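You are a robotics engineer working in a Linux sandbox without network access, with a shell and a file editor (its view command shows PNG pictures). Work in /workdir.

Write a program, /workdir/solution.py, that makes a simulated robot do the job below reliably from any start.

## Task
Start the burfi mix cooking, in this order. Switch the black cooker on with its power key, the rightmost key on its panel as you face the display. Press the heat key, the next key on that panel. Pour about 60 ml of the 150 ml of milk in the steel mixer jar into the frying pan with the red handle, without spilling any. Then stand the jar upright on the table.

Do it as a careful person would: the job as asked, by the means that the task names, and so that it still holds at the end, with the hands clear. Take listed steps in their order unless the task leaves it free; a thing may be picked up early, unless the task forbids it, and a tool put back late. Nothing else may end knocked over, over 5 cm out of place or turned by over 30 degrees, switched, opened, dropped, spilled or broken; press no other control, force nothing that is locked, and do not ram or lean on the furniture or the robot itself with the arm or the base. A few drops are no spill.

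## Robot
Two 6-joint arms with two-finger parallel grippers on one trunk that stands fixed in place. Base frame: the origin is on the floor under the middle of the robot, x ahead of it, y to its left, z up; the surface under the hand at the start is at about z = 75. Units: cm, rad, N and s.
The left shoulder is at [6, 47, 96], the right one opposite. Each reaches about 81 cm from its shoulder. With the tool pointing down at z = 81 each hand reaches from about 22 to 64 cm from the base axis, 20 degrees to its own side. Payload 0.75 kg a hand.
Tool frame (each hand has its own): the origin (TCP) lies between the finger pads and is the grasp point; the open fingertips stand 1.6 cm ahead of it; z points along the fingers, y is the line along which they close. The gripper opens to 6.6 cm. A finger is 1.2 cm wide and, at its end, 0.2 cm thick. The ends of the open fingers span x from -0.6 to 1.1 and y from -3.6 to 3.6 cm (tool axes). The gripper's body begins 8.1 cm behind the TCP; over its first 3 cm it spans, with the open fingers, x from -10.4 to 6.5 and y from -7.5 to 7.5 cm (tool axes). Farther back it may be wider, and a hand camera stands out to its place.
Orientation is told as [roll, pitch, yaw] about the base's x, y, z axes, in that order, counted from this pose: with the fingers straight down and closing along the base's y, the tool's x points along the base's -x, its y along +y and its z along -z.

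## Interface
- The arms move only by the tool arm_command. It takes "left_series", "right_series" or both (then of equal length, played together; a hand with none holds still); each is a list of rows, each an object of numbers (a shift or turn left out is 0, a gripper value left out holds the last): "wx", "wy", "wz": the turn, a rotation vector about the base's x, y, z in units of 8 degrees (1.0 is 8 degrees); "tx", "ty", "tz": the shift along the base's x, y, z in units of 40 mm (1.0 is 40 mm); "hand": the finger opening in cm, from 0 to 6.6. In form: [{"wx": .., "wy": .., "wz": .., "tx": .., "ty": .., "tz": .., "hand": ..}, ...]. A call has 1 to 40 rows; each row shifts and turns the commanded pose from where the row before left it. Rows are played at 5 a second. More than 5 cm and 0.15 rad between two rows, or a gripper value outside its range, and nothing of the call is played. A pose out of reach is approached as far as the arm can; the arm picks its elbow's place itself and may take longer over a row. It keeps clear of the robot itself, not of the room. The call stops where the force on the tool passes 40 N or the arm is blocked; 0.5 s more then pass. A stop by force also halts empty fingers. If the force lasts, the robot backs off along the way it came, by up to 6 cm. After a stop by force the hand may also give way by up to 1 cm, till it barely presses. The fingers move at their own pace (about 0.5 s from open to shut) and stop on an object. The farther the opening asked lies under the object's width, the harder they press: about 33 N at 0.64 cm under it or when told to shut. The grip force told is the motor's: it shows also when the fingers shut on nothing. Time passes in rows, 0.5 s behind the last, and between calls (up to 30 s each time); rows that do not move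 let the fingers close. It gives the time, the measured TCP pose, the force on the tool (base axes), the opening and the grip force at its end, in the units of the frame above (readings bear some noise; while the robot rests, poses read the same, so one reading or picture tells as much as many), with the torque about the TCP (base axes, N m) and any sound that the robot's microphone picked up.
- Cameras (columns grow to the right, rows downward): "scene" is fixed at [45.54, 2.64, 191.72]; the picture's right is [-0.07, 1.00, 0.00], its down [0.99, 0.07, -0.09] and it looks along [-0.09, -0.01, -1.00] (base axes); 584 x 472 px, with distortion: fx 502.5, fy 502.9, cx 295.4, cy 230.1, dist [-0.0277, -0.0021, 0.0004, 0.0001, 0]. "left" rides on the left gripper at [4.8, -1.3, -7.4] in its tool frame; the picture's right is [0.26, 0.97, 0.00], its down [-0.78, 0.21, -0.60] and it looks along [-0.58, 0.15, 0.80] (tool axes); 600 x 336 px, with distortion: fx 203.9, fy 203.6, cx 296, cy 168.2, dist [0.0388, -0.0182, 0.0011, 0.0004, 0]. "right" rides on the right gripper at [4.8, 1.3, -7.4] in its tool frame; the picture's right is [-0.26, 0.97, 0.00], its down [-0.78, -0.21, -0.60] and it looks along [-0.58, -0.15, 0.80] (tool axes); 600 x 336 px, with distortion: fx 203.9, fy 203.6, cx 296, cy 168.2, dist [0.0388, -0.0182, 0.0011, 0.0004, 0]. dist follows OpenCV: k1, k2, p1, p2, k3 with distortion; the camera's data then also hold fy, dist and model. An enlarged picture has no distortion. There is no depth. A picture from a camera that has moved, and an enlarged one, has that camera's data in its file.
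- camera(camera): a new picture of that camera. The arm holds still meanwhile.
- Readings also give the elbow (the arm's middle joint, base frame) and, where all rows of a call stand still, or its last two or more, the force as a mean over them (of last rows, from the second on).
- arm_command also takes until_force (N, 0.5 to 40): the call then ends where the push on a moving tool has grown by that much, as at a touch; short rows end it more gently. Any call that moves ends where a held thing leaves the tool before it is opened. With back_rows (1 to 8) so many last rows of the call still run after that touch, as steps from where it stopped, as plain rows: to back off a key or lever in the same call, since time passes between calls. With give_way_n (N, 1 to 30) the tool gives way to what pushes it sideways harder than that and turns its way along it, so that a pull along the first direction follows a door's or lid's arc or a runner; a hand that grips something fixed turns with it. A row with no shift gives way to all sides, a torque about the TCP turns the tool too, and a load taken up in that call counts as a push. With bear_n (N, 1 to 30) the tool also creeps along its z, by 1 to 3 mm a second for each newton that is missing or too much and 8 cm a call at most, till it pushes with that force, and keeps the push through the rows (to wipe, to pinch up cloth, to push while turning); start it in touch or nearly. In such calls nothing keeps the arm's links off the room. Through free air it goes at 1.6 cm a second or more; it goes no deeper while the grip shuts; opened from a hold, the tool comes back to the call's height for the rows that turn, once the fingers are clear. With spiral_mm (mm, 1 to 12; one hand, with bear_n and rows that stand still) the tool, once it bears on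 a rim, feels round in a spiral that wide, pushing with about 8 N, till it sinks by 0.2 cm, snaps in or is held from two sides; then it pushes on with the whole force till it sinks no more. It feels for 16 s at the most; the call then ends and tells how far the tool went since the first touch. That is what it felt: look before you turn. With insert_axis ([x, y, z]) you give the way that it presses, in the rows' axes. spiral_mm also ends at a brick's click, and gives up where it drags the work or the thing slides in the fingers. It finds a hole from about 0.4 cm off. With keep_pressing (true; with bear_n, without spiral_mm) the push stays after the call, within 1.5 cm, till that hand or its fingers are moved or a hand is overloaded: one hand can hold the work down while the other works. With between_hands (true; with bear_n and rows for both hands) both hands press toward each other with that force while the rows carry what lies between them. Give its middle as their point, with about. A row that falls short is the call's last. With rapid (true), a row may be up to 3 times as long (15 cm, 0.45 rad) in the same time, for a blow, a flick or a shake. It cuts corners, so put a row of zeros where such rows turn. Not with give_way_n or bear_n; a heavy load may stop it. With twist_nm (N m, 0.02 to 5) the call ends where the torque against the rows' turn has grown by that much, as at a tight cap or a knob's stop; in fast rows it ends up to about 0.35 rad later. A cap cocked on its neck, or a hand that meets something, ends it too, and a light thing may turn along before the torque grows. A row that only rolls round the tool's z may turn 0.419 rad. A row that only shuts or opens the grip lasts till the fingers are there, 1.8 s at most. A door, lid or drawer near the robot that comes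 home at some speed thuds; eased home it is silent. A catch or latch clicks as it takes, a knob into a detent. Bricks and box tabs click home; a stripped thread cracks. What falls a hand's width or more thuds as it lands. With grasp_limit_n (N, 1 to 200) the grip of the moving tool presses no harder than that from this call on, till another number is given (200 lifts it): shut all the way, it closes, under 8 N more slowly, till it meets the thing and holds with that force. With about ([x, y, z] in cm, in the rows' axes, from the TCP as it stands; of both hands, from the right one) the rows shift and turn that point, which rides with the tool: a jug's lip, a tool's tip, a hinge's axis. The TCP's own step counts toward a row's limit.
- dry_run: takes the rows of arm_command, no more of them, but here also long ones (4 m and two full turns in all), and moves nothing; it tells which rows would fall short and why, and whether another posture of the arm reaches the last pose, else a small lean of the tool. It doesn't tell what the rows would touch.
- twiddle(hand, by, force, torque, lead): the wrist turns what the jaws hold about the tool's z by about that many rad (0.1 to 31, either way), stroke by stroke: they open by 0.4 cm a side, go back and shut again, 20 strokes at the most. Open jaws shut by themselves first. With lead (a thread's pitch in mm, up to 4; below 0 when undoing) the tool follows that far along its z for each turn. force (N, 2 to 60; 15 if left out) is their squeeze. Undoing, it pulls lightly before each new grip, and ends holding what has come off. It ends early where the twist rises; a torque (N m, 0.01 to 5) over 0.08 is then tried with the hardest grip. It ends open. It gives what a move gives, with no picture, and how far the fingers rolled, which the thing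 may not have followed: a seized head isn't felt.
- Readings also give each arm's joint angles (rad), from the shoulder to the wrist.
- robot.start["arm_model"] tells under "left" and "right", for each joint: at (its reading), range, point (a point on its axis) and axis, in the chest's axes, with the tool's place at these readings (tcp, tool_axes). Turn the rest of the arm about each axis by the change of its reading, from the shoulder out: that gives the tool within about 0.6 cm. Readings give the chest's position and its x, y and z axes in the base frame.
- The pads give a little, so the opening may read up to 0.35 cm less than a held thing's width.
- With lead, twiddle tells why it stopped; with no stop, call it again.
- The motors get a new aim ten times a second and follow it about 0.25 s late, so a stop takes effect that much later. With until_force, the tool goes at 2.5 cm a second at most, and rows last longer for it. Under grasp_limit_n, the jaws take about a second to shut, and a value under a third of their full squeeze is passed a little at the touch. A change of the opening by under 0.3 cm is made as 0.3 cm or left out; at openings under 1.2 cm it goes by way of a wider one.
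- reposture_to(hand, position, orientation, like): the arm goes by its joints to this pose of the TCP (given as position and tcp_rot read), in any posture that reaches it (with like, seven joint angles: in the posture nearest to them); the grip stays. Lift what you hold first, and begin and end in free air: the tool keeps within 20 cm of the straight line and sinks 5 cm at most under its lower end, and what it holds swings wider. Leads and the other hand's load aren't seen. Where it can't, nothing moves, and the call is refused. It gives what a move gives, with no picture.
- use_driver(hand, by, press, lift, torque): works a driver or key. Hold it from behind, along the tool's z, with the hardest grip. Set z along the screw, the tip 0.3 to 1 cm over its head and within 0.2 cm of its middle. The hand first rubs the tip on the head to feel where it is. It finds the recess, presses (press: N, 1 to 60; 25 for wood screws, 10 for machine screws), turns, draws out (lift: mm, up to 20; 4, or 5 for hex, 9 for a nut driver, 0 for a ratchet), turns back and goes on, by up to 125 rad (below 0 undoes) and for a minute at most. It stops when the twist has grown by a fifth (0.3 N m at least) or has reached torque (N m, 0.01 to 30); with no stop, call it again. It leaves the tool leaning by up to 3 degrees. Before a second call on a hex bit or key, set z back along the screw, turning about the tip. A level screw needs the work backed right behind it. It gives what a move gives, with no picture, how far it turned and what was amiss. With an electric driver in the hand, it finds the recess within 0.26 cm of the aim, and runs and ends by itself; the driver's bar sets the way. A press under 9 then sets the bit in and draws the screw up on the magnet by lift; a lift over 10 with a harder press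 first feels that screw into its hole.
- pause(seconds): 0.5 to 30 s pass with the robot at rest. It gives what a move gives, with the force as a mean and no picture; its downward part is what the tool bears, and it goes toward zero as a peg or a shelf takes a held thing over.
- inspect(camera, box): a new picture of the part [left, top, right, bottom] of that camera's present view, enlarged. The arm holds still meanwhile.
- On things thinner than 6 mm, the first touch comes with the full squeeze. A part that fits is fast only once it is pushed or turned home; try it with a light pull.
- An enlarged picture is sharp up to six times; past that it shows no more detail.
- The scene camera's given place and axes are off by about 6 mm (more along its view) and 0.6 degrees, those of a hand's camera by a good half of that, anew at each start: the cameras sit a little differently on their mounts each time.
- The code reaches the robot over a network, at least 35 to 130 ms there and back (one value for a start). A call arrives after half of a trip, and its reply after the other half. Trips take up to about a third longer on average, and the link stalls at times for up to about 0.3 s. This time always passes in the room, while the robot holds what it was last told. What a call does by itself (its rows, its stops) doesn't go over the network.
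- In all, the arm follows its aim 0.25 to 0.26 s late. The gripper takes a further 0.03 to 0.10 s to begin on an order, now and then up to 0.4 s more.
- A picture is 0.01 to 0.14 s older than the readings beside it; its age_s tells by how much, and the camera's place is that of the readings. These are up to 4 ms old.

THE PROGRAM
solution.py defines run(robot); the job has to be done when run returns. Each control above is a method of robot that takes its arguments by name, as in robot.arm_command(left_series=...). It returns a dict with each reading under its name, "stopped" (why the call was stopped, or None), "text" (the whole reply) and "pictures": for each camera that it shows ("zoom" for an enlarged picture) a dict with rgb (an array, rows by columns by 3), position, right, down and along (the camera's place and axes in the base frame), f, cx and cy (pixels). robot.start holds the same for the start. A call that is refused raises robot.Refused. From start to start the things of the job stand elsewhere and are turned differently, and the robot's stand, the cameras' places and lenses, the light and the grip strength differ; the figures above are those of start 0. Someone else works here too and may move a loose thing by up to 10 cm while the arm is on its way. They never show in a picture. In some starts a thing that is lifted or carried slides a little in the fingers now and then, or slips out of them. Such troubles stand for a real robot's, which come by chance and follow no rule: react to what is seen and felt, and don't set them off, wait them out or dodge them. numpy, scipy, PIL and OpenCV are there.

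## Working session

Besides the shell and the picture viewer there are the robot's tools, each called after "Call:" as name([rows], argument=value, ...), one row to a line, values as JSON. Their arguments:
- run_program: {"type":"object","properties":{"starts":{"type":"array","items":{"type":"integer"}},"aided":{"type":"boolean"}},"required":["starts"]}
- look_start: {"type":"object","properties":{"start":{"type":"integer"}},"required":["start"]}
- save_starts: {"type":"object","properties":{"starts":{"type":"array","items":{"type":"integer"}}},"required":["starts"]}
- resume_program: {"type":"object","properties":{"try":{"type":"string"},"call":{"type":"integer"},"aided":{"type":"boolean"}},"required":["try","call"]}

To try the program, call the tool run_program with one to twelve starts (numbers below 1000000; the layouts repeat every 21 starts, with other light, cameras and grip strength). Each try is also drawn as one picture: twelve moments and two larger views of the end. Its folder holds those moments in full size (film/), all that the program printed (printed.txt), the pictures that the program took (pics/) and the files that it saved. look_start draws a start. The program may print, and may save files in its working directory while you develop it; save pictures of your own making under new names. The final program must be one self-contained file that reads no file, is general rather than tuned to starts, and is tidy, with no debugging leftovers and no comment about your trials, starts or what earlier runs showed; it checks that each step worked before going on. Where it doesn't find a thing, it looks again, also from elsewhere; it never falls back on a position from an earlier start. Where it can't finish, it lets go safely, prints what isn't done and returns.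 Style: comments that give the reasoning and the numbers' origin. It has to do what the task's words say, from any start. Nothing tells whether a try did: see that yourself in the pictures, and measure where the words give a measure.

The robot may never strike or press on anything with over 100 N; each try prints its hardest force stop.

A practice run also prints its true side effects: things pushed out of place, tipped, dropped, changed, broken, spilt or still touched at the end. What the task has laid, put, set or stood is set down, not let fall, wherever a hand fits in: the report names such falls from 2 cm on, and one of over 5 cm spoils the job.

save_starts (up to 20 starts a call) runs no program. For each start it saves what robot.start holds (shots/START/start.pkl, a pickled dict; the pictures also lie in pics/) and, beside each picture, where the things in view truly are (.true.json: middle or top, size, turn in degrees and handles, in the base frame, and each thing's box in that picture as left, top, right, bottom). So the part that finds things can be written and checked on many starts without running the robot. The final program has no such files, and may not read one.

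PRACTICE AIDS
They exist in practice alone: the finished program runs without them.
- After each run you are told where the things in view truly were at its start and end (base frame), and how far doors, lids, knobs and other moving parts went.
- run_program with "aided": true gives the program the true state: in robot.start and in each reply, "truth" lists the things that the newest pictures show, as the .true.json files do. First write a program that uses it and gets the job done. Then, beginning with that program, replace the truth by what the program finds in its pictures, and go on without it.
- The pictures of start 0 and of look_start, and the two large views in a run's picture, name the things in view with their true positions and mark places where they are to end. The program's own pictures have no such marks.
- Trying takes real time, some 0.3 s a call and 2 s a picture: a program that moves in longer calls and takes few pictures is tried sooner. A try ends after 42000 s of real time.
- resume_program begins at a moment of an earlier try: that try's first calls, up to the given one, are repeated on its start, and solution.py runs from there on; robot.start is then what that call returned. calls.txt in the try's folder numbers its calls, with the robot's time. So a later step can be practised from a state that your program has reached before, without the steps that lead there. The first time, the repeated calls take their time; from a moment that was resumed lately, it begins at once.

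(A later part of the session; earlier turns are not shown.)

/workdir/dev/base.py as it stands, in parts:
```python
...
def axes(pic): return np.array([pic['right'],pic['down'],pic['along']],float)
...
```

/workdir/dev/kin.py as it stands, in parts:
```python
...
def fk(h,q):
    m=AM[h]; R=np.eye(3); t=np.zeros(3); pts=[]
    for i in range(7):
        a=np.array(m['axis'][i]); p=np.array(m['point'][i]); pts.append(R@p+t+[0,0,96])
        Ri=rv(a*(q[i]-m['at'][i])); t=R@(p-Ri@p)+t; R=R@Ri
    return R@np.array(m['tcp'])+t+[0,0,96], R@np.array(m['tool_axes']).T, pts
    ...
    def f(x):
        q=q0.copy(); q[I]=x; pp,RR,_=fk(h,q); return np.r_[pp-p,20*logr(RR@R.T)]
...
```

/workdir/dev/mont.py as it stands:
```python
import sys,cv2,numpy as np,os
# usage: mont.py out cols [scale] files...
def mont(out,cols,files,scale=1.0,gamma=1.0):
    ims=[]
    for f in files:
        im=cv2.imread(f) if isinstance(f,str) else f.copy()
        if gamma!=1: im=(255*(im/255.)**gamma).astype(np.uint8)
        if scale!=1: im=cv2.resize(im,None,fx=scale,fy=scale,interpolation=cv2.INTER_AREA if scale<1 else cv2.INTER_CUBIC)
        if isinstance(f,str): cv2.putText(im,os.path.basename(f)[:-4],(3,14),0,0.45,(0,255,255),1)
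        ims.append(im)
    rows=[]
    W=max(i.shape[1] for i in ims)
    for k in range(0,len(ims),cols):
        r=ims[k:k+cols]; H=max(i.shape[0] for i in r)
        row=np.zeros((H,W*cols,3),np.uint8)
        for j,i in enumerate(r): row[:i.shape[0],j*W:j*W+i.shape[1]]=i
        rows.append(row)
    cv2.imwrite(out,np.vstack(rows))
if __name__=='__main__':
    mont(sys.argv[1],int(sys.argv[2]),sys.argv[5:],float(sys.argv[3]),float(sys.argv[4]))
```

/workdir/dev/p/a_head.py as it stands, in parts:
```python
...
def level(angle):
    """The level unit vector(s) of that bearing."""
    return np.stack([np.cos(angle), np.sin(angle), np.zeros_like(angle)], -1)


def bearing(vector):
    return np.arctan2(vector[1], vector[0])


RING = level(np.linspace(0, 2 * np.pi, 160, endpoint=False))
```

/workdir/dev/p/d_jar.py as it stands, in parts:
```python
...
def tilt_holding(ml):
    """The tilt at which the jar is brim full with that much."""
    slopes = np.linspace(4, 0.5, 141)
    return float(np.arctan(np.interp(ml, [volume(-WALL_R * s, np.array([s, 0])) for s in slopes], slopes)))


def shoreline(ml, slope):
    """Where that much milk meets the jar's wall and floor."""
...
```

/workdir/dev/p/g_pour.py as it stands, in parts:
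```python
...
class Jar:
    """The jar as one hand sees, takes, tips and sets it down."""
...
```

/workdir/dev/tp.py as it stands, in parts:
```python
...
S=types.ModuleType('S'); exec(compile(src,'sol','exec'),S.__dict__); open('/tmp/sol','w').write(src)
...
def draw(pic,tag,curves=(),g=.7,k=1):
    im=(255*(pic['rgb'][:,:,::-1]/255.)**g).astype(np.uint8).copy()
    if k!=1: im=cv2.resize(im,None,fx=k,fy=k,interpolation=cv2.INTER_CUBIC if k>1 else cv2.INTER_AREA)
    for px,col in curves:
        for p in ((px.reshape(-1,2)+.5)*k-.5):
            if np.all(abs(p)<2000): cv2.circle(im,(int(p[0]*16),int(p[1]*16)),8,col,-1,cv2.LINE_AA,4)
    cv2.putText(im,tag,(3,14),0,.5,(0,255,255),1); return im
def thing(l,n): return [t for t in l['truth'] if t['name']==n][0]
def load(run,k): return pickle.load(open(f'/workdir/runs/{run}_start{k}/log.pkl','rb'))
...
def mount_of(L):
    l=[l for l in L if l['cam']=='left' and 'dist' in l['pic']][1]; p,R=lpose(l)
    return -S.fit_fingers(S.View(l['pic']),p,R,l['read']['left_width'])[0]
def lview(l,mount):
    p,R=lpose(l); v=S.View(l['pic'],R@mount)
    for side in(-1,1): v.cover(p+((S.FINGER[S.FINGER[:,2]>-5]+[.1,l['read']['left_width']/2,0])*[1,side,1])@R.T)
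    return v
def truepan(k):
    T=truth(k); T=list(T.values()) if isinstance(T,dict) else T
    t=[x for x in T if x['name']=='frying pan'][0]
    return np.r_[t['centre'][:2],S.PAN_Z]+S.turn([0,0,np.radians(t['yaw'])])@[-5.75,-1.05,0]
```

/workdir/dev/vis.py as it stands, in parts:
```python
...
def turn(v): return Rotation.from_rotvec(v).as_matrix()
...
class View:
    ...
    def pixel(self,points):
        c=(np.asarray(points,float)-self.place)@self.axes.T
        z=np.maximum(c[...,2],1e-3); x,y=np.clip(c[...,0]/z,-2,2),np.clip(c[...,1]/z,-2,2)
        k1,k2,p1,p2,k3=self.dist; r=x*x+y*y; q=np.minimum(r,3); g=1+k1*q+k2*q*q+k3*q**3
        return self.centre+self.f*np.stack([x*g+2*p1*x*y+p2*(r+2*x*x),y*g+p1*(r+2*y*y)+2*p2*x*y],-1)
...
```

```bash
cd /workdir/dev && cat > fr2.py <<'E'
from tp import *
def wrist(q):
    p,R,pts=fk('left',q); return pts[5]
def jw(q):
    J=[]
    for i in (0,1,3):
        d=q.copy(); d[i]+=1e-4; J.append((wrist(d)-wrist(q))/100/1e-4)
    return np.array(J).T
if __name__=='__main__':
  for run,k in (('019',21),('019',8),('016',0),('016',5),('019',13),('019',9)):
    L=load(run,k); last=None; print(run,k)
    for l in L:
        r=l['read']
        if l['cam']!='left' and l['tag']!='series' or l['n']<42: continue
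        q=np.array(r['left_joint angles'])
        if last is not None and abs(q-last).max()<.004: continue
        last=q; t=jw(q).T@np.array(r['left_force'])
        print(' ',l['tag'][-16:].ljust(16),'q',q[[0,1,3,4,5,6]],'F',np.array(r['left_force']),'M',np.array(r['left_moment']),'tau',t,'w',wrist(q).round(1))
E
python fr2.py; grep -h "stopped in row" ../runs/01[4569]_*/printed.txt | cut -c1-200
```

```text
019 21
  locate           q [ 0.91 -0.27  2.08  0.01  1.33  0.9 ] F [-5.5  8.6 -2.2] M [0.24 0.31 0.01] tau [-0.25 -1.8   1.35] w [ 22.5  25.8 119.6]
  take.follow      q [ 0.56 -0.09  2.26  0.25  1.09  0.43] F [ 0.5 -0.9  7.7] M [ 0.22  0.29 -0.1 ] tau [ 0.14 -2.03 -2.06] w [ 29.7  32.1 109.4]
  take.follow      q [0.53 0.08 2.26 0.28 0.94 0.36] F [-1.9  0.5  5.4] M [ 0.16  0.33 -0.1 ] tau [ 0.16 -1.77 -0.77] w [ 31.7  31.9 104.6]
  take.check_hold  q [ 0.51 -0.15  1.88  0.22  1.58  0.51] F [  3.5  -0.9 -13.1] M [-0.13 -0.24  0.08] tau [-0.29  4.97  3.71] w [ 33.1  31.8 121.7]
  nd_up.check_hold q [0.95 0.55 0.92 0.33 1.23 2.82] F [ 1.3 -3.   3. ] M [ 0.41  0.35 -0.12] tau [ 0.34 -0.71 -0.8 ] w [ 35.3   5.7 121.3]
  pour.check_hold  q [0.88 0.61 0.93 0.53 1.13 2.71] F [-17.8  20.   -9.2] M [ 0.33  0.3  -0.11] tau [ 0.48 -1.12  2.52] w [ 39.2   7.  118.1]
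  series           q [0.76 0.72 0.94 0.97 0.99 2.4 ] F [ 1.1 -1.5  2.2] M [ 0.35  0.28 -0.36] tau [ 0.18 -0.9  -0.71] w [ 45.1   9.6 111.9]
  series           q [0.74 0.73 0.97 1.08 0.98 2.31] F [ 2.6 -2.3  2.6] M [ 0.32  0.23 -0.38] tau [-0.03 -0.91 -0.91] w [ 46.1  10.5 110.3]
  series           q [0.8  0.72 0.96 0.79 1.07 2.57] F [ 1.5 -2.   1. ] M [ 0.35  0.29 -0.25] tau [ 0.17 -0.16 -0.38] w [ 43.8   8.3 111.5]
019 8
  locate           q [0.58 0.02 1.77 0.01 1.35 0.57] F [-11.4   8.8  -5.7] M [-0.13 -0.1   0.02] tau [-0.42 -1.3   2.61] w [ 36.1  27.4 119.3]
  take.follow      q [0.36 0.25 1.81 0.23 1.16 0.27] F [-3.2  0.3  3.8] M [ 0.04 -0.06  0.04] tau [ 0.34 -1.92 -0.57] w [ 43.   32.9 109.6]
  take.follow      q [0.33 0.36 1.84 0.24 1.04 0.2 ] F [ 3.4 -1.5  6.1] M [ 0.13  0.33 -0.06] tau [ 0.13 -2.15 -2.13] w [ 44.2  33.9 104.5]
  take.check_hold  q [0.33 0.18 1.52 0.21 1.57 0.33] F [  1.4  -0.3 -14. ] M [-0.04 -0.29  0.04] tau [-0.07  6.08  4.11] w [ 44.8  33.9 120.5]
  nd_up.check_hold q [0.8  0.57 0.93 0.24 1.14 2.85] F [-6.3  5.5 -2. ] M [ 0.29  0.39 -0.03] tau [ 0.34 -0.97  0.43] w [ 41.8  10.4 120. ]
  pour.check_hold  q [0.68 0.64 0.94 0.57 1.04 2.67] F [-21.4  18.3  -8.8] M [ 0.34  0.35 -0.16] tau [-0.39 -1.13  2.67] w [ 46.9  13.9 116.5]
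  series           q [0.59 0.71 0.98 0.94 0.93 2.39] F [ 5.7 -3.7  2. ] M [0.19 0.   0.12] tau [-0.05 -0.02 -0.82] w [ 50.7  17.1 111.6]
  series           q [0.56 0.71 1.08 1.11 0.91 2.23] F [ 19.4 -12.1  -3.6] M [ 0.29  0.26 -0.38] tau [-0.03  4.73 -0.46] w [ 51.2  18.7 108.3]
  series           q [0.63 0.66 0.95 0.74 1.   2.57] F [ 9.3 -6.3 -9.4] M [-0.13 -0.03  0.23] tau [-0.19  7.1   2.68] w [ 49.   15.9 114.8]
  series           q [0.63 0.66 0.95 0.74 1.   2.57] F [ 9.9 -9.3 -8.7] M [-0.22 -0.07  0.21] tau [0.91 7.15 2.44] w [ 49.   15.9 114.8]
016 0
  locate           q [ 0.89 -0.25  2.05  0.    1.33  0.89] F [-5.5  9.3 -2.6] M [0.09 0.21 0.02] tau [-0.44 -1.81  1.5 ] w [ 23.4  25.6 119.6]
  take.follow      q [ 0.56 -0.1   2.27  0.27  1.09  0.43] F [ 0.6 -1.3  6.5] M [ 0.22  0.34 -0.14] tau [ 0.22 -1.64 -1.81] w [ 29.6  32.4 109.5]
  take.follow      q [0.53 0.07 2.27 0.29 0.93 0.35] F [-3.5  0.9  5. ] M [ 0.16  0.34 -0.1 ] tau [ 0.29 -1.77 -0.34] w [ 31.5  32.1 104.5]
  take.check_hold  q [ 0.5  -0.14  1.88  0.23  1.57  0.5 ] F [  1.9  -3.8 -13.8] M [-0.11 -0.28  0.1 ] tau [0.75 5.19 3.91] w [ 33.3  32.  121.6]
  nd_up.check_hold q [0.94 0.55 0.92 0.31 1.25 2.85] F [-3.6  3.9 -0.3] M [ 0.28  0.31 -0.08] tau [ 0.3  -1.21 -0.08] w [ 35.9   6.3 121.7]
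  peak             q [0.72 0.74 0.94 1.07 1.   2.35] F [1.3 0.4 2.4] M [ 0.33  0.24 -0.41] tau [-0.63 -1.2  -0.74] w [ 47.1  11.2 110.6]
  stand.check_hold q [ 0.5  -0.2   1.9   0.26  1.53  0.5 ] F [12.3 -9.1 -1.3] M [-0.03 -0.17  0.09] tau [ 0.63  4.44 -0.19] w [ 31.9  32.9 122.8]
  locate           q [ 0.92 -0.24  2.04  0.01  1.36  0.92] F [ 2.3 -0.8 -8.3] M [-0.33 -0.15 -0.01] tau [-0.37  2.79  2.29] w [ 22.9  25.  119.9]
016 5
  locate           q [ 0.94 -0.32  2.13  0.01  1.33  0.94] F [-4.3  8.5 -3.2] M [0.29 0.39 0.  ] tau [-0.38 -1.38  1.6 ] w [ 20.8  26.5 119.3]
  take.follow      q [ 0.59 -0.19  2.38  0.26  1.04  0.45] F [ 0.  -0.3  6.2] M [ 0.21  0.27 -0.12] tau [ 0.06 -1.51 -1.55] w [ 26.5  33.3 109.4]
  take.follow      q [ 0.53 -0.03  2.4   0.29  0.87  0.33] F [ 1.1 -0.7  6.4] M [ 0.23  0.37 -0.13] tau [ 0.01 -1.55 -1.61] w [ 28.4  33.9 104.6]
  take.check_hold  q [ 0.52 -0.28  2.01  0.22  1.54  0.51] F [  2.3  -0.4 -13.7] M [-0.17 -0.32  0.07] tau [-0.21  4.26  3.95] w [ 29.5  33.7 121.7]
  nd_up.check_hold q [0.85 0.57 0.92 0.3  1.2  2.84] F [-13.2  12.6  -7. ] M [ 0.26  0.27 -0.04] tau [ 0.85 -0.87  1.64] w [ 39.6   8.5 120.5]
  peak             q [0.59 0.49 1.51 1.32 0.9  1.98] F [ 17.6 -13.8  -7.5] M [ 0.37 -0.11  0.33] tau [ 0.78  6.   -0.73] w [ 44.8  21.1 107.2]
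  stand.check_hold q [ 0.51 -0.31  2.    0.26  1.53  0.51] F [ 9.1 -5.5 -3.1] M [-0.17 -0.29  0.16] tau [0.1  3.66 0.53] w [ 29.1  34.2 122.7]
  locate           q [ 0.97 -0.33  2.13  0.01  1.35  0.97] F [ 1.6 -0.3 -8.5] M [-0.39 -0.15 -0.01] tau [-0.29  2.41  2.4 ] w [ 20.1  26.2 119.4]
019 13
  locate           q [ 0.92 -0.28  2.08  0.    1.34  0.92] F [-5.1  9.  -2.9] M [ 0.29  0.33 -0.04] tau [-0.38 -1.65  1.55] w [ 22.2  25.8 119.6]
  take.follow      q [ 0.59 -0.13  2.27  0.21  1.02  0.48] F [ 0.2 -1.6  7.5] M [ 0.3   0.38 -0.11] tau [ 0.33 -1.9  -2.06] w [ 28.6  31.8 110.1]
  take.follow      q [0.56 0.01 2.35 0.25 0.82 0.39] F [ 0.  -1.7  7.4] M [ 0.22  0.37 -0.11] tau [ 0.39 -1.94 -1.75] w [ 29.2  32.5 104.5]
  take.check_hold  q [ 0.55 -0.25  1.99  0.18  1.48  0.53] F [  2.9  -3.3 -12.6] M [-0.13 -0.33  0.06] tau [0.36 4.58 3.52] w [ 29.8  32.5 121.6]
  nd_up.check_hold q [0.74 0.6  0.89 0.35 1.21 2.81] F [-18.9  16.8  -9.7] M [ 0.31  0.35 -0.08] tau [ 0.15 -0.97  2.32] w [ 44.3  12.2 119.7]
  pour.check_hold  q [0.69 0.64 0.91 0.49 1.08 2.7 ] F [-13.    9.9  -4.6] M [ 0.46  0.42 -0.17] tau [ 0.35 -0.99  1.3 ] w [ 46.6  13.4 116.9]
  series           q [0.56 0.68 1.13 1.02 0.92 2.24] F [ 25.1 -16.   -7.6] M [ 0.31  0.35 -0.38] tau [0.12 7.62 0.02] w [ 50.6  19.  108.1]
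  series           q [0.53 0.67 1.23 1.22 0.92 2.06] F [ 22.7 -12.7  -7. ] M [ 0.23  0.16 -0.27] tau [-0.2   6.26 -0.53] w [ 50.7  21.1 106.1]
  series           q [0.59 0.66 0.92 0.79 1.03 2.51] F [-16.2  10.9  -9.1] M [-0.16 -0.06  0.25] tau [-0.    0.97  2.78] w [ 50.1  17.4 115.8]
  series           q [0.59 0.66 0.92 0.79 1.03 2.51] F [-16.4  10.4 -10.1] M [-0.18 -0.09  0.26] tau [0.28 1.51 3.06] w [ 50.1  17.4 115.9]
019 9
  locate           q [ 0.42 -0.65  2.33 -0.01  1.45  0.42] F [0.8 1.6 7.9] M [ 0.1   0.45 -0.03] tau [-0.29 -1.27 -2.36] w [ 20.9  40.4 120.1]
  take.follow      q [ 0.1  -0.28  2.42  0.12  1.12  0.04] F [ 0.2 -0.6  7. ] M [ 0.12  0.43 -0.08] tau [ 0.13 -1.55 -1.81] w [ 28.6  44.8 110.2]
  take.follow      q [ 0.1  -0.12  2.5   0.14  0.88  0.01] F [2.5 1.2 7.1] M [ 0.04  0.42 -0.1 ] tau [-0.33 -1.43 -1.98] w [ 28.9  44.7 104.7]
  take.check_hold  q [ 0.1  -0.39  2.09  0.1   1.6   0.1 ] F [  1.8  -2.4 -13.5] M [ 0.04 -0.46  0.04] tau [0.53 3.73 3.94] w [ 29.6  44.7 122.1]
  nd_up.check_hold q [0.84 0.27 1.42 0.31 1.09 2.79] F [ 15.2 -16.9  -0.5] M [ 0.41  0.4  -0.13] tau [-0.05  5.58 -0.69] w [ 35.   14.5 119.6]
  pour.check_hold  q [0.75 0.21 1.59 0.54 0.96 2.58] F [ 14.7 -14.3  -1.1] M [ 0.4   0.43 -0.28] tau [ 0.18  4.82 -1.08] w [ 36.1  18.9 117.3]
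  series           q [0.57 0.15 1.87 1.1  0.89 2.04] F [ 13.9 -11.   -6.2] M [ 0.27 -0.17  0.3 ] tau [ 0.65  5.09 -0.63] w [ 37.4  26.9 111.7]
  series           q [0.53 0.15 1.93 1.25 0.92 1.89] F [12.6 -9.  -5.4] M [ 0.4  -0.16  0.31] tau [ 0.53  4.17 -0.83] w [ 37.6  28.6 110.3]
  series           q [0.63 0.12 1.72 0.83 0.94 2.35] F [  0.2   0.6 -12.9] M [-0.13 -0.07  0.31] tau [-0.23  4.91  3.75] w [ 36.9  24.3 117.2]
  series           q [0.64 0.12 1.72 0.83 0.94 2.36] F [ -0.1   0.2 -13.2] M [-0.17 -0.11  0.38] tau [-0.04  5.02  3.84] w [ 36.9  24.2 117.3]
!! 32 peak ['stops so far: 1, the hardest at 40 N', 'stopped in row 7 (left hand): the force on the tool passed its limit at 40 N (the readings are from after the stop); the commanded pose is now the 
!! 36 peak ['stops so far: 1, the hardest at 40 N', 'stopped in row 6 (left hand): the force on the tool passed its limit at 40 N (the readings are from after the stop); the commanded pose is now the 
!! 19 jar ['stopped in row 16 (left hand): the held thing left the tool; the commanded pose is now the measured one']
!! 69 pour stopped in row 7 (left hand): the force on the tool passed its limit at 40 N (the readings are from after the stop); the commanded pose is now the measured one
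!! 50 take stopped in row 13 (left hand): the held thing left the tool; the commanded pose is now the measured one
```

```bash
cd /workdir/dev && cat > fr3.py <<'E'
from fr2 import *
for j2,j4 in ((.45,.92),(.72,.92),(.72,.97),(.68,1.05),(.4,1.05),(.65,1.15),(.35,1.15),(.6,1.25),(.3,1.25),(.25,1.4)):
    q=np.array([.8,j2,0,j4,.5,1,2.5]); w=wrist(q)-[6,47,96]; r=np.hypot(*w[:2])
    print(j2,j4,'reach %.1f r %.1f z %.1f'%(np.linalg.norm(w),r,w[2]),[round(float(np.linalg.norm(np.linalg.solve(jw(q).T,[0,a*r/54,b]))),1) for a,b in((-1.1,-.9),(-1.1,2.7),(7.2,-.8),(7.2,2.7))])
# wrist reach and joints at the peak by way angle
class A: pass
j=S.Jar(None); j.axes=S.TAKEN_AXES; j.mouth=S.TAKEN_MOUTH; j.stood=(np.array([30,30,85.6]),np.eye(3))
S.WRIST_REACH=70
for k in (0,8,3,5,9):
  pan=truepan(k)
  for off in (58,50,42,34):
    s=f"{k} off {off}"
    for t,h in ((8,91),(26,89),(42,88),(56,88)):
        way=S.bearing(S.SHOULDER-pan)-np.radians(off)
        frame=S.turn(way*S.UP)@S.turn([0,np.radians(t),0])@S.turn(-S.bearing(S.LIP)*S.UP); axes=frame@j.axes.T
        foot=np.r_[pan[:2],h+2]-7*S.level(way); place=foot-frame@(S.FOOT_R*S.LIP-S.JAR_H*S.UP)-axes@j.mouth
        q,e=ik('left',place,axes,[.8,.5,0,1,.5,1.1,2.6])
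        s+=f" | t{t} reach {np.linalg.norm(place+axes@S.WRIST-S.SHOULDER):.1f} j4 {q[3]:.2f} j7 {q[6]:.2f}"
    print(s)
E
python fr3.py
```

```text
0.45 0.92 reach 56.7 r 47.8 z 30.4 [4.3, 29.7, 38.5, 12.0]
0.72 0.92 reach 56.7 r 54.2 z 16.6 [3.8, 30.3, 42.7, 15.1]
0.72 0.97 reach 56.1 r 54.0 z 15.1 [3.7, 28.4, 40.3, 14.9]
0.68 1.05 reach 55.1 r 53.1 z 14.8 [3.5, 25.9, 36.6, 14.3]
0.4 1.05 reach 55.1 r 46.9 z 28.9 [3.8, 25.3, 33.0, 11.8]
0.65 1.15 reach 53.8 r 52.1 z 13.5 [3.3, 23.3, 33.0, 13.9]
0.35 1.15 reach 53.8 r 45.8 z 28.3 [3.6, 22.8, 29.7, 11.6]
0.6 1.25 reach 52.4 r 50.7 z 13.1 [3.2, 21.2, 30.1, 13.6]
0.3 1.25 reach 52.4 r 44.5 z 27.5 [3.4, 20.7, 27.0, 11.4]
0.25 1.4 reach 49.9 r 43.1 z 25.2 [3.2, 18.3, 24.1, 11.5]
0 off 58 | t8 reach 74.1 j4 0.20 j7 2.93 | t26 reach 67.9 j4 0.20 j7 2.88 | t42 reach 62.8 j4 0.20 j7 2.78 | t56 reach 59.2 j4 0.62 j7 2.46
0 off 50 | t8 reach 75.6 j4 0.20 j7 3.06 | t26 reach 68.5 j4 0.20 j7 3.02 | t42 reach 62.5 j4 0.20 j7 2.92 | t56 reach 58.1 j4 0.76 j7 2.52
0 off 42 | t8 reach 77.0 j4 0.20 j7 3.19 | t26 reach 69.2 j4 0.20 j7 3.15 | t42 reach 62.4 j4 0.20 j7 3.07 | t56 reach 57.4 j4 0.85 j7 2.62
0 off 34 | t8 reach 78.4 j4 0.20 j7 3.31 | t26 reach 69.9 j4 0.20 j7 3.29 | t42 reach 62.6 j4 0.20 j7 3.23 | t56 reach 56.9 j4 0.89 j7 2.80
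8 off 58 | t8 reach 70.5 j4 0.20 j7 2.94 | t26 reach 64.2 j4 0.20 j7 2.89 | t42 reach 59.1 j4 0.64 j7 2.65 | t56 reach 55.5 j4 1.02 j7 2.27
8 off 50 | t8 reach 72.0 j4 0.20 j7 3.07 | t26 reach 64.8 j4 0.20 j7 3.02 | t42 reach 58.8 j4 0.68 j7 2.79 | t56 reach 54.4 j4 1.11 j7 2.34
8 off 42 | t8 reach 73.4 j4 0.20 j7 3.19 | t26 reach 65.5 j4 0.20 j7 3.16 | t42 reach 58.7 j4 0.69 j7 2.96 | t56 reach 53.6 j4 1.16 j7 2.45
8 off 34 | t8 reach 74.7 j4 0.20 j7 3.32 | t26 reach 66.2 j4 0.20 j7 3.30 | t42 reach 58.9 j4 0.67 j7 3.15 | t56 reach 53.2 j4 1.20 j7 2.62
3 off 58 | t8 reach 70.0 j4 0.20 j7 2.94 | t26 reach 63.7 j4 0.20 j7 2.89 | t42 reach 58.6 j4 0.71 j7 2.63 | t56 reach 55.0 j4 1.07 j7 2.25
3 off 50 | t8 reach 71.4 j4 0.20 j7 3.07 | t26 reach 64.3 j4 0.20 j7 3.03 | t42 reach 58.3 j4 0.75 j7 2.77 | t56 reach 53.9 j4 1.15 j7 2.32
3 off 42 | t8 reach 72.9 j4 0.20 j7 3.19 | t26 reach 65.0 j4 0.20 j7 3.16 | t42 reach 58.2 j4 0.76 j7 2.94 | t56 reach 53.1 j4 1.20 j7 2.42
3 off 34 | t8 reach 74.2 j4 0.20 j7 3.32 | t26 reach 65.7 j4 0.20 j7 3.30 | t42 reach 58.3 j4 0.74 j7 3.14 | t56 reach 52.6 j4 1.23 j7 2.59
5 off 58 | t8 reach 63.9 j4 0.20 j7 2.96 | t26 reach 57.5 j4 0.83 j7 2.81 | t42 reach 52.3 j4 1.25 j7 2.45 | t56 reach 48.6 j4 1.48 j7 2.05
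5 off 50 | t8 reach 65.3 j4 0.20 j7 3.09 | t26 reach 58.1 j4 0.77 j7 2.97 | t42 reach 52.0 j4 1.27 j7 2.60 | t56 reach 47.5 j4 1.54 j7 2.11
5 off 42 | t8 reach 66.7 j4 0.20 j7 3.21 | t26 reach 58.8 j4 0.69 j7 3.14 | t42 reach 51.9 j4 1.28 j7 2.79 | t56 reach 46.7 j4 1.58 j7 2.18
5 off 34 | t8 reach 68.1 j4 0.20 j7 3.33 | t26 reach 59.5 j4 0.57 j7 3.30 | t42 reach 52.0 j4 1.27 j7 3.02 | t56 reach 46.2 j4 1.60 j7 2.30
9 off 58 | t8 reach 55.6 j4 1.01 j7 2.98 | t26 reach 49.1 j4 1.45 j7 2.73 | t42 reach 43.7 j4 1.73 j7 2.29 | t56 reach 39.9 j4 1.90 j7 1.86
9 off 50 | t8 reach 57.0 j4 0.89 j7 3.12 | t26 reach 49.6 j4 1.42 j7 2.91 | t42 reach 43.4 j4 1.74 j7 2.45 | t56 reach 38.7 j4 1.95 j7 1.90
9 off 42 | t8 reach 58.3 j4 0.75 j7 3.25 | t26 reach 50.3 j4 1.38 j7 3.10 | t42 reach 43.3 j4 1.75 j7 2.65 | t56 reach 37.9 j4 1.99 j7 1.95
9 off 34 | t8 reach 59.6 j4 0.56 j7 3.37 | t26 reach 51.0 j4 1.34 j7 3.28 | t42 reach 43.4 j4 1.74 j7 2.91 | t56 reach 37.4 j4 2.01 j7 1.99
```

```bash
cd /workdir/runs && for k in 5 26 10 1 13 21 6 8 17 11 9; do echo "== $k: $(cat 019_start$k/printed.txt | tr '\n' ' ' | cut -c1-220)"; done; cd ../dev; python t26.py 016 5 13 0 8 17 26 34 | cut -c1-170; python -c "
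from tp import *
print([ (m,round(np.degrees(S.tilt_holding(m)),1)) for m in (60,70,77.5,80,85,90,100,120,135,150,165,180)])"
```

```text
== 5: F g26 22.0 T 22 | 35.0/36.8 q0.99 35.1/35.7 q0.91 35.3/33.1 q0.94 T 35 peak 58.4 est 58.6 T 58 at 3.3 
== 26: F g26 21.0 T 21 | 36.2/34.4 q0.98 36.1/33.7 q1.06 36.3/34.0 q1.03 T 36 peak 58.3 est 58.1 T 58 at 3.0 
== 10: F g26 23.2 T 23 | 34.2/34.7 q0.94 34.2/34.7 q1.01 34.1/34.4 q0.98 T 34 peak 58.3 est 58.1 T 59 at 3.3 
== 1: F g26 23.5 T 24 | 34.4/31.9 q1.03 34.4/31.8 q0.92 34.5/32.7 q1.04 T 35 peak 58.4 est 57.4 T 58 at 3.6 
== 13: N g26 25.0 T 25 | 32.7/31.4 q1.24 32.7/34.7 q1.03 32.7/31.2 q1.13 T 33 peak 56.8 est 57.0 T 58 at 6.9 
== 21: N g26 23.8 T 24 | 33.2/31.6 q0.95 33.2/31.9 q1.05 33.2/31.9 q1.05 T 34 peak 56.3 est 56.4 T 56 at 6.6 !! 69 pour stopped in row 7 (left hand): the force on the tool passed its limit at 40 N (the readings are from after t
== 6: N g26 24.5 T 28 | 33.4/33.8 q1.03 33.9/34.1 q1.02 33.6/32.7 q0.99 T 37 peak 56.4 est 56.2 T 59 at 6.6 
== 8: S g26 21.7 T 22 | 36.1/39.9 q1.20 36.2/39.6 q1.13 36.2/33.5 q1.01 T 36 peak 55.5 est 55.0 T 55 at 10.3 
== 17: S g26 25.8 T 26 | 30.4/29.4 q1.04 30.5/29.1 q0.93 30.5/29.6 q1.02 T 31 peak 56.8 est 56.9 T 58 at 10.7 
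== 11: S g26 24.3 T 24 | 33.3/30.9 q1.13 33.2/31.0 q1.18 33.2/31.0 q1.18 T 33 peak 56.7 est 57.0 T 56 at 10.9 
== 9: S g26 24.0 T 24 | 33.1/30.7 q1.09 33.1/30.9 q1.11 33.1/31.8 q0.97 T 33 peak 56.6 est 56.8 T 56 at 10.5 
5 26: est 21.7 true 22 | peak est 56.8 refit 57.2 (q 1.24) by later hold 56.4 true 57 | ml 151 left 89.1 geo 77.5 up [2.6 4.1] zerr 0.7 j26 [0.85 0.57 0.   0.92 0.3  1.2 
13 26: est 25.2 true 25 | peak est 57.3 refit 57.8 (q 1.40) by later hold 57.5 true 59 | ml 149 left 80.2 geo 68.1 up [-2.4  1.2] zerr 0.4 j26 [0.74 0.59 0.   0.9  0.35 1
0 26: est 23.2 true 23 | peak est 57.3 refit 56.4 (q 1.33) by later hold 60.3 true 56 | ml 150 left 93.9 geo 82.4 up [3.9 2.7] zerr 0.9 j26 [0.94 0.55 0.   0.92 0.31 1.25
8 26: est 21.5 true 22 | peak est 55.9 refit 55.2 (q 1.43) by later hold 55.0 true 56 | ml 154 left 94.9 geo 82.4 up [0.6 3.7] zerr 0.7 j26 [0.8  0.57 0.   0.93 0.24 1.16
17 26: est 24.5 true 25 | peak est 57.5 refit 55.9 (q 1.28) by later hold 57.6 true 59 | ml 149 left 79.2 geo 68.1 up [-8.9 -1.9] zerr -0.2 j26 [1.08 0.57 0.   0.93 0.15 
26 26: est 21.4 true 21 | peak est 57.5 refit 57.4 (q 1.35) by later hold 58.0 true 57 | ml 148 left 86.5 geo 77.5 up [2.4 3.2] zerr 0.9 j26 [0.85 0.56 0.   0.91 0.29 1.2
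34 26: est 22.2 true 22 | peak est 57.4 refit 55.9 (q 1.36) by later hold 59.6 true 59 | ml 150 left 78.5 geo 68.1 up [-2.4  1.1] zerr 0.5 j26 [0.78 0.57 0.   0.93 0.25 1
[(60, np.float64(60.9)), (70, np.float64(58.6)), (77.5, np.float64(57.0)), (80, np.float64(56.5)), (85, np.float64(55.5)), (90, np.float64(54.5)), (100, np.float64(52.7)), (120, np.float64(49.3)), (135, np.float64(47.0)), (150, np.float64(44.9)), (165, np.float64(42.9)), (180, np.float64(41.0))]
```

```bash
cd /workdir/dev && cat > t29.py <<'E'
from tp import *
run=sys.argv[1]; ims=[]
for k in map(int,sys.argv[2:]):
    L=load(run,k); mt=mount_of(L)
    for l in [l for l in L if 'find_up' in l['tag'] and l['cam']=='left']:
        v=lview(l,mt); m,F,q=max([o for n,o in l['fits'] if n=='fit_rim'],key=lambda f:f[2]); ml,up,s=[o for n,o in l['fits'] if n=='fit_milk'][0]
        u=up@F; sh=m+S.shoreline(ml,-u[:2]/u[2])@F.T
        T=thing(l,'mixer jar')['tilt'] if l['truth'] else ''
        ims.append(draw(l['pic'],f"{k} est {np.degrees(np.arccos(u[2])):.1f} T {T} rim {q:.2f} milk {s:.2f} ml {ml:.0f}",[(v.pixel(sh)[::3],(0,0,255)),(v.pixel(m+S.RIM_R*S.RING@F.T)[::3],(0,255,0))],g=.8))
mont('/workdir/view/a.png',2,ims)
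E
python t29.py 019 6 17 13 5
```

```text
(no output)
```

View /workdir/view/a.png

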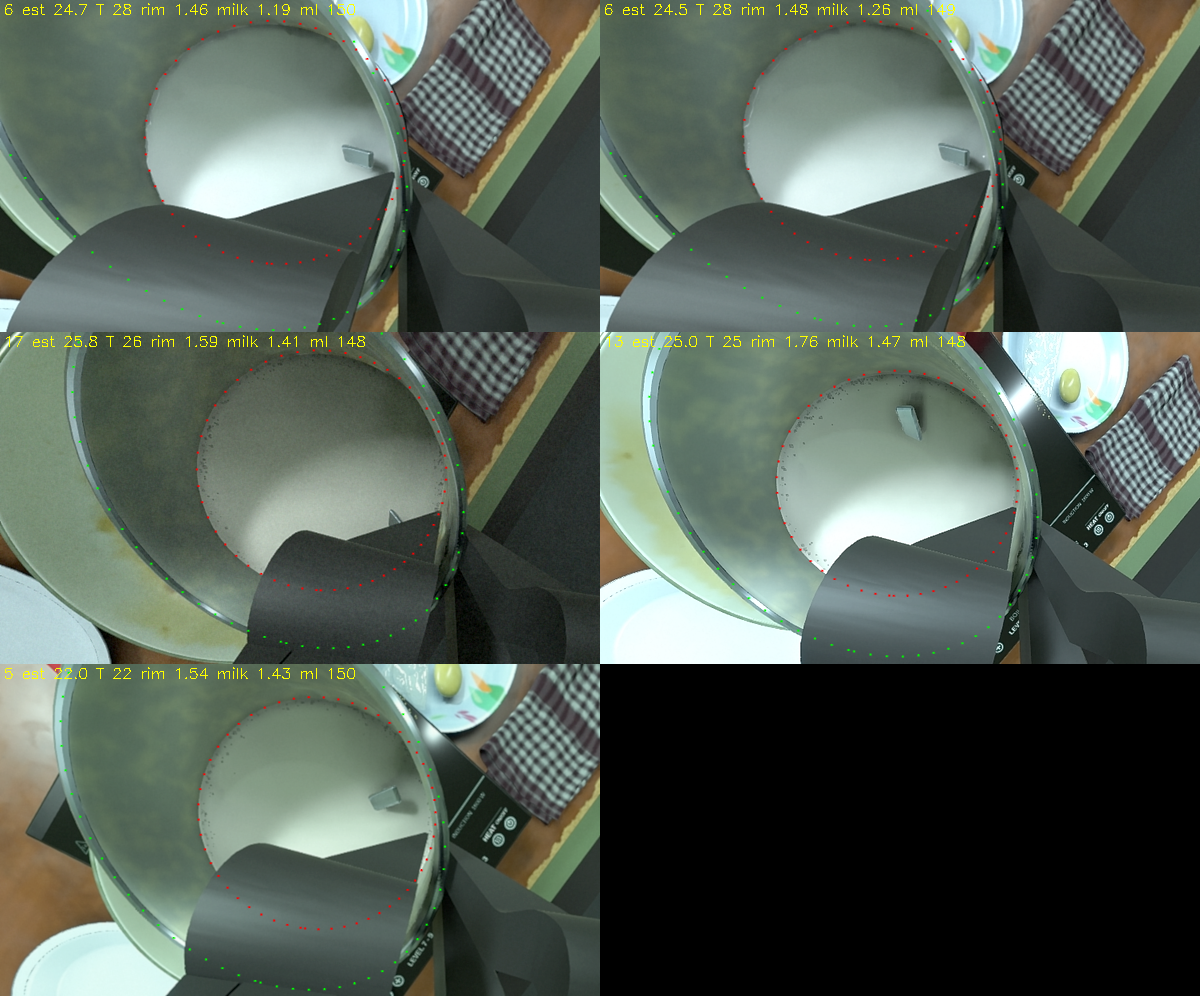

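```bash
cd /workdir/dev && python - <<'E'
from tp import *
for run,k in (('016',34),('019',34),('016',13),('019',13)):
    L=load(run,k); print(run,k)
    for l in L:
        if l['cam']=='left' and l['n']>40 and l['n']<56:
            r=l['read']; js=[t for t in l['truth'] if t['name']=='mixer jar']
            print('  ',l['n'],l['tag'],round(r['time'],1),np.array(r['left_position']),r['left_width'],r['left_grip_force'],js and (js[0]['centre'],js[0].get('tilt')))
E
cat ../runs/019_start34/calls.txt | sed -n 44,54p; ls ../runs/019_start34 ../runs/015_start7 ../runs/011_start3; cat ../runs/015_start7/printed.txt | cut -c1-300 | head; cat ../runs/014_start7/printed.txt | cut -c1-200 | head
```

```text
016 34
   42 locate 43.5 [20.46 25.9  99.47] 6.61 0.1 ([26.9, 25.6, 80.1], 0)
   43 locate.gauge 43.5 [20.46 25.9  99.47] 6.61 0.1 ([26.9, 25.6, 80.1], 0)
   45 take.follow 46.2 [26.02 29.03 90.25] 6.61 0.1 ([26.9, 25.6, 80.1], 0)
   47 take.follow 48.8 [26.76 29.9  85.11] 6.61 0.0 ([26.9, 25.6, 80.1], 0)
   51 take.check_hold 59.1 [ 26.55  30.21 102.12] 0.29 29.2 ([26.6, 26.1, 98.3], 2)
019 34
   42 locate 43.6 [20.48 25.94 99.53] 6.61 0.1 ([26.9, 25.6, 80.1], 0)
   43 locate.gauge 43.6 [20.48 25.94 99.53] 6.61 0.1 ([26.9, 25.6, 80.1], 0)
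   45 take.follow 46.5 [26.03 29.04 90.35] 6.61 0.1 ([26.9, 25.6, 80.1], 0)
   47 take.follow 49.0 [26.7  29.96 85.04] 6.61 0.1 ([26.9, 25.6, 80.1], 0)
   54 locate 65.7 [21.47 25.67 99.69] 6.61 0.1 ([32.0, 43.1, 79.6], 77)
016 13
   42 locate 42.4 [22.18 25.83 99.6 ] 6.6 0.0 ([26.9, 25.6, 80.1], 0)
   43 locate.gauge 42.4 [22.18 25.83 99.6 ] 6.6 0.0 ([26.9, 25.6, 80.1], 0)
   45 take.follow 45.1 [26.31 29.06 90.55] 6.6 0.1 ([26.9, 25.6, 80.1], 0)
   47 take.follow 47.6 [26.89 29.77 84.83] 6.6 0.1 ([26.9, 25.6, 80.1], 0)
   51 take.check_hold 58.0 [ 26.72  30.26 102.13] 0.29 29.5 ([26.6, 26.1, 98.4], 2)
019 13
   42 locate 42.5 [22.2  25.79 99.65] 6.6 0.0 ([26.9, 25.6, 80.1], 0)
   43 locate.gauge 42.5 [22.2  25.79 99.65] 6.6 0.0 ([26.9, 25.6, 80.1], 0)
   45 take.follow 45.4 [26.35 29.06 90.48] 6.6 0.1 ([26.9, 25.6, 80.1], 0)
   47 take.follow 47.9 [26.84 29.73 84.86] 6.6 0.1 ([26.9, 25.6, 80.1], 0)
   51 take.check_hold 58.2 [ 26.68  30.27 102.04] 0.29 30.1 ([26.6, 26.1, 98.4], 1)
   55 pour.find_up.check_hold 70.8 [ 46.25   1.8  102.67] 0.28 28.7 ([50.1, 2.5, 97.9], 25)
44 46.5 s arm_command
45 46.5 s inspect
46 49.0 s arm_command
47 49.1 s inspect
48 50.2 s arm_command
49 54.8 s arm_command
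50 58.5 s arm_command
51 59.5 s arm_command
52 62.5 s arm_command
53 65.7 s arm_command
54 65.8 s camera
../runs/011_start3:
calls.txt
film.png
log.pkl
printed.txt
solution.py

../runs/015_start7:
calls.txt
film.png
log.pkl
printed.txt
solution.py

../runs/019_start34:
calls.txt
film.png
log.pkl
printed.txt
solution.py
!! 19 jar ['stopped in row 16 (left hand): the held thing left the tool; the commanded pose is now the measured one']
TROUBLE jar Slipped()
(-2 6 2) ml0 147.55
8 146.1 11.55 1.73 T 10
26 146.22 22.73 1.69 T 23
26b 147.29 23.6 1.53 T 24
aim 52.99 (53.29 [0.0 -0.2 0.3]) T 47 lag ([-0.2 0.2 -3.2] -3.35)
((132.18 1.12) (126.9 0.99) (127.81 1.04) (126.11 1.05))
up 121.05 6.33 1.17 T 4
ml 135.45 1.89
```

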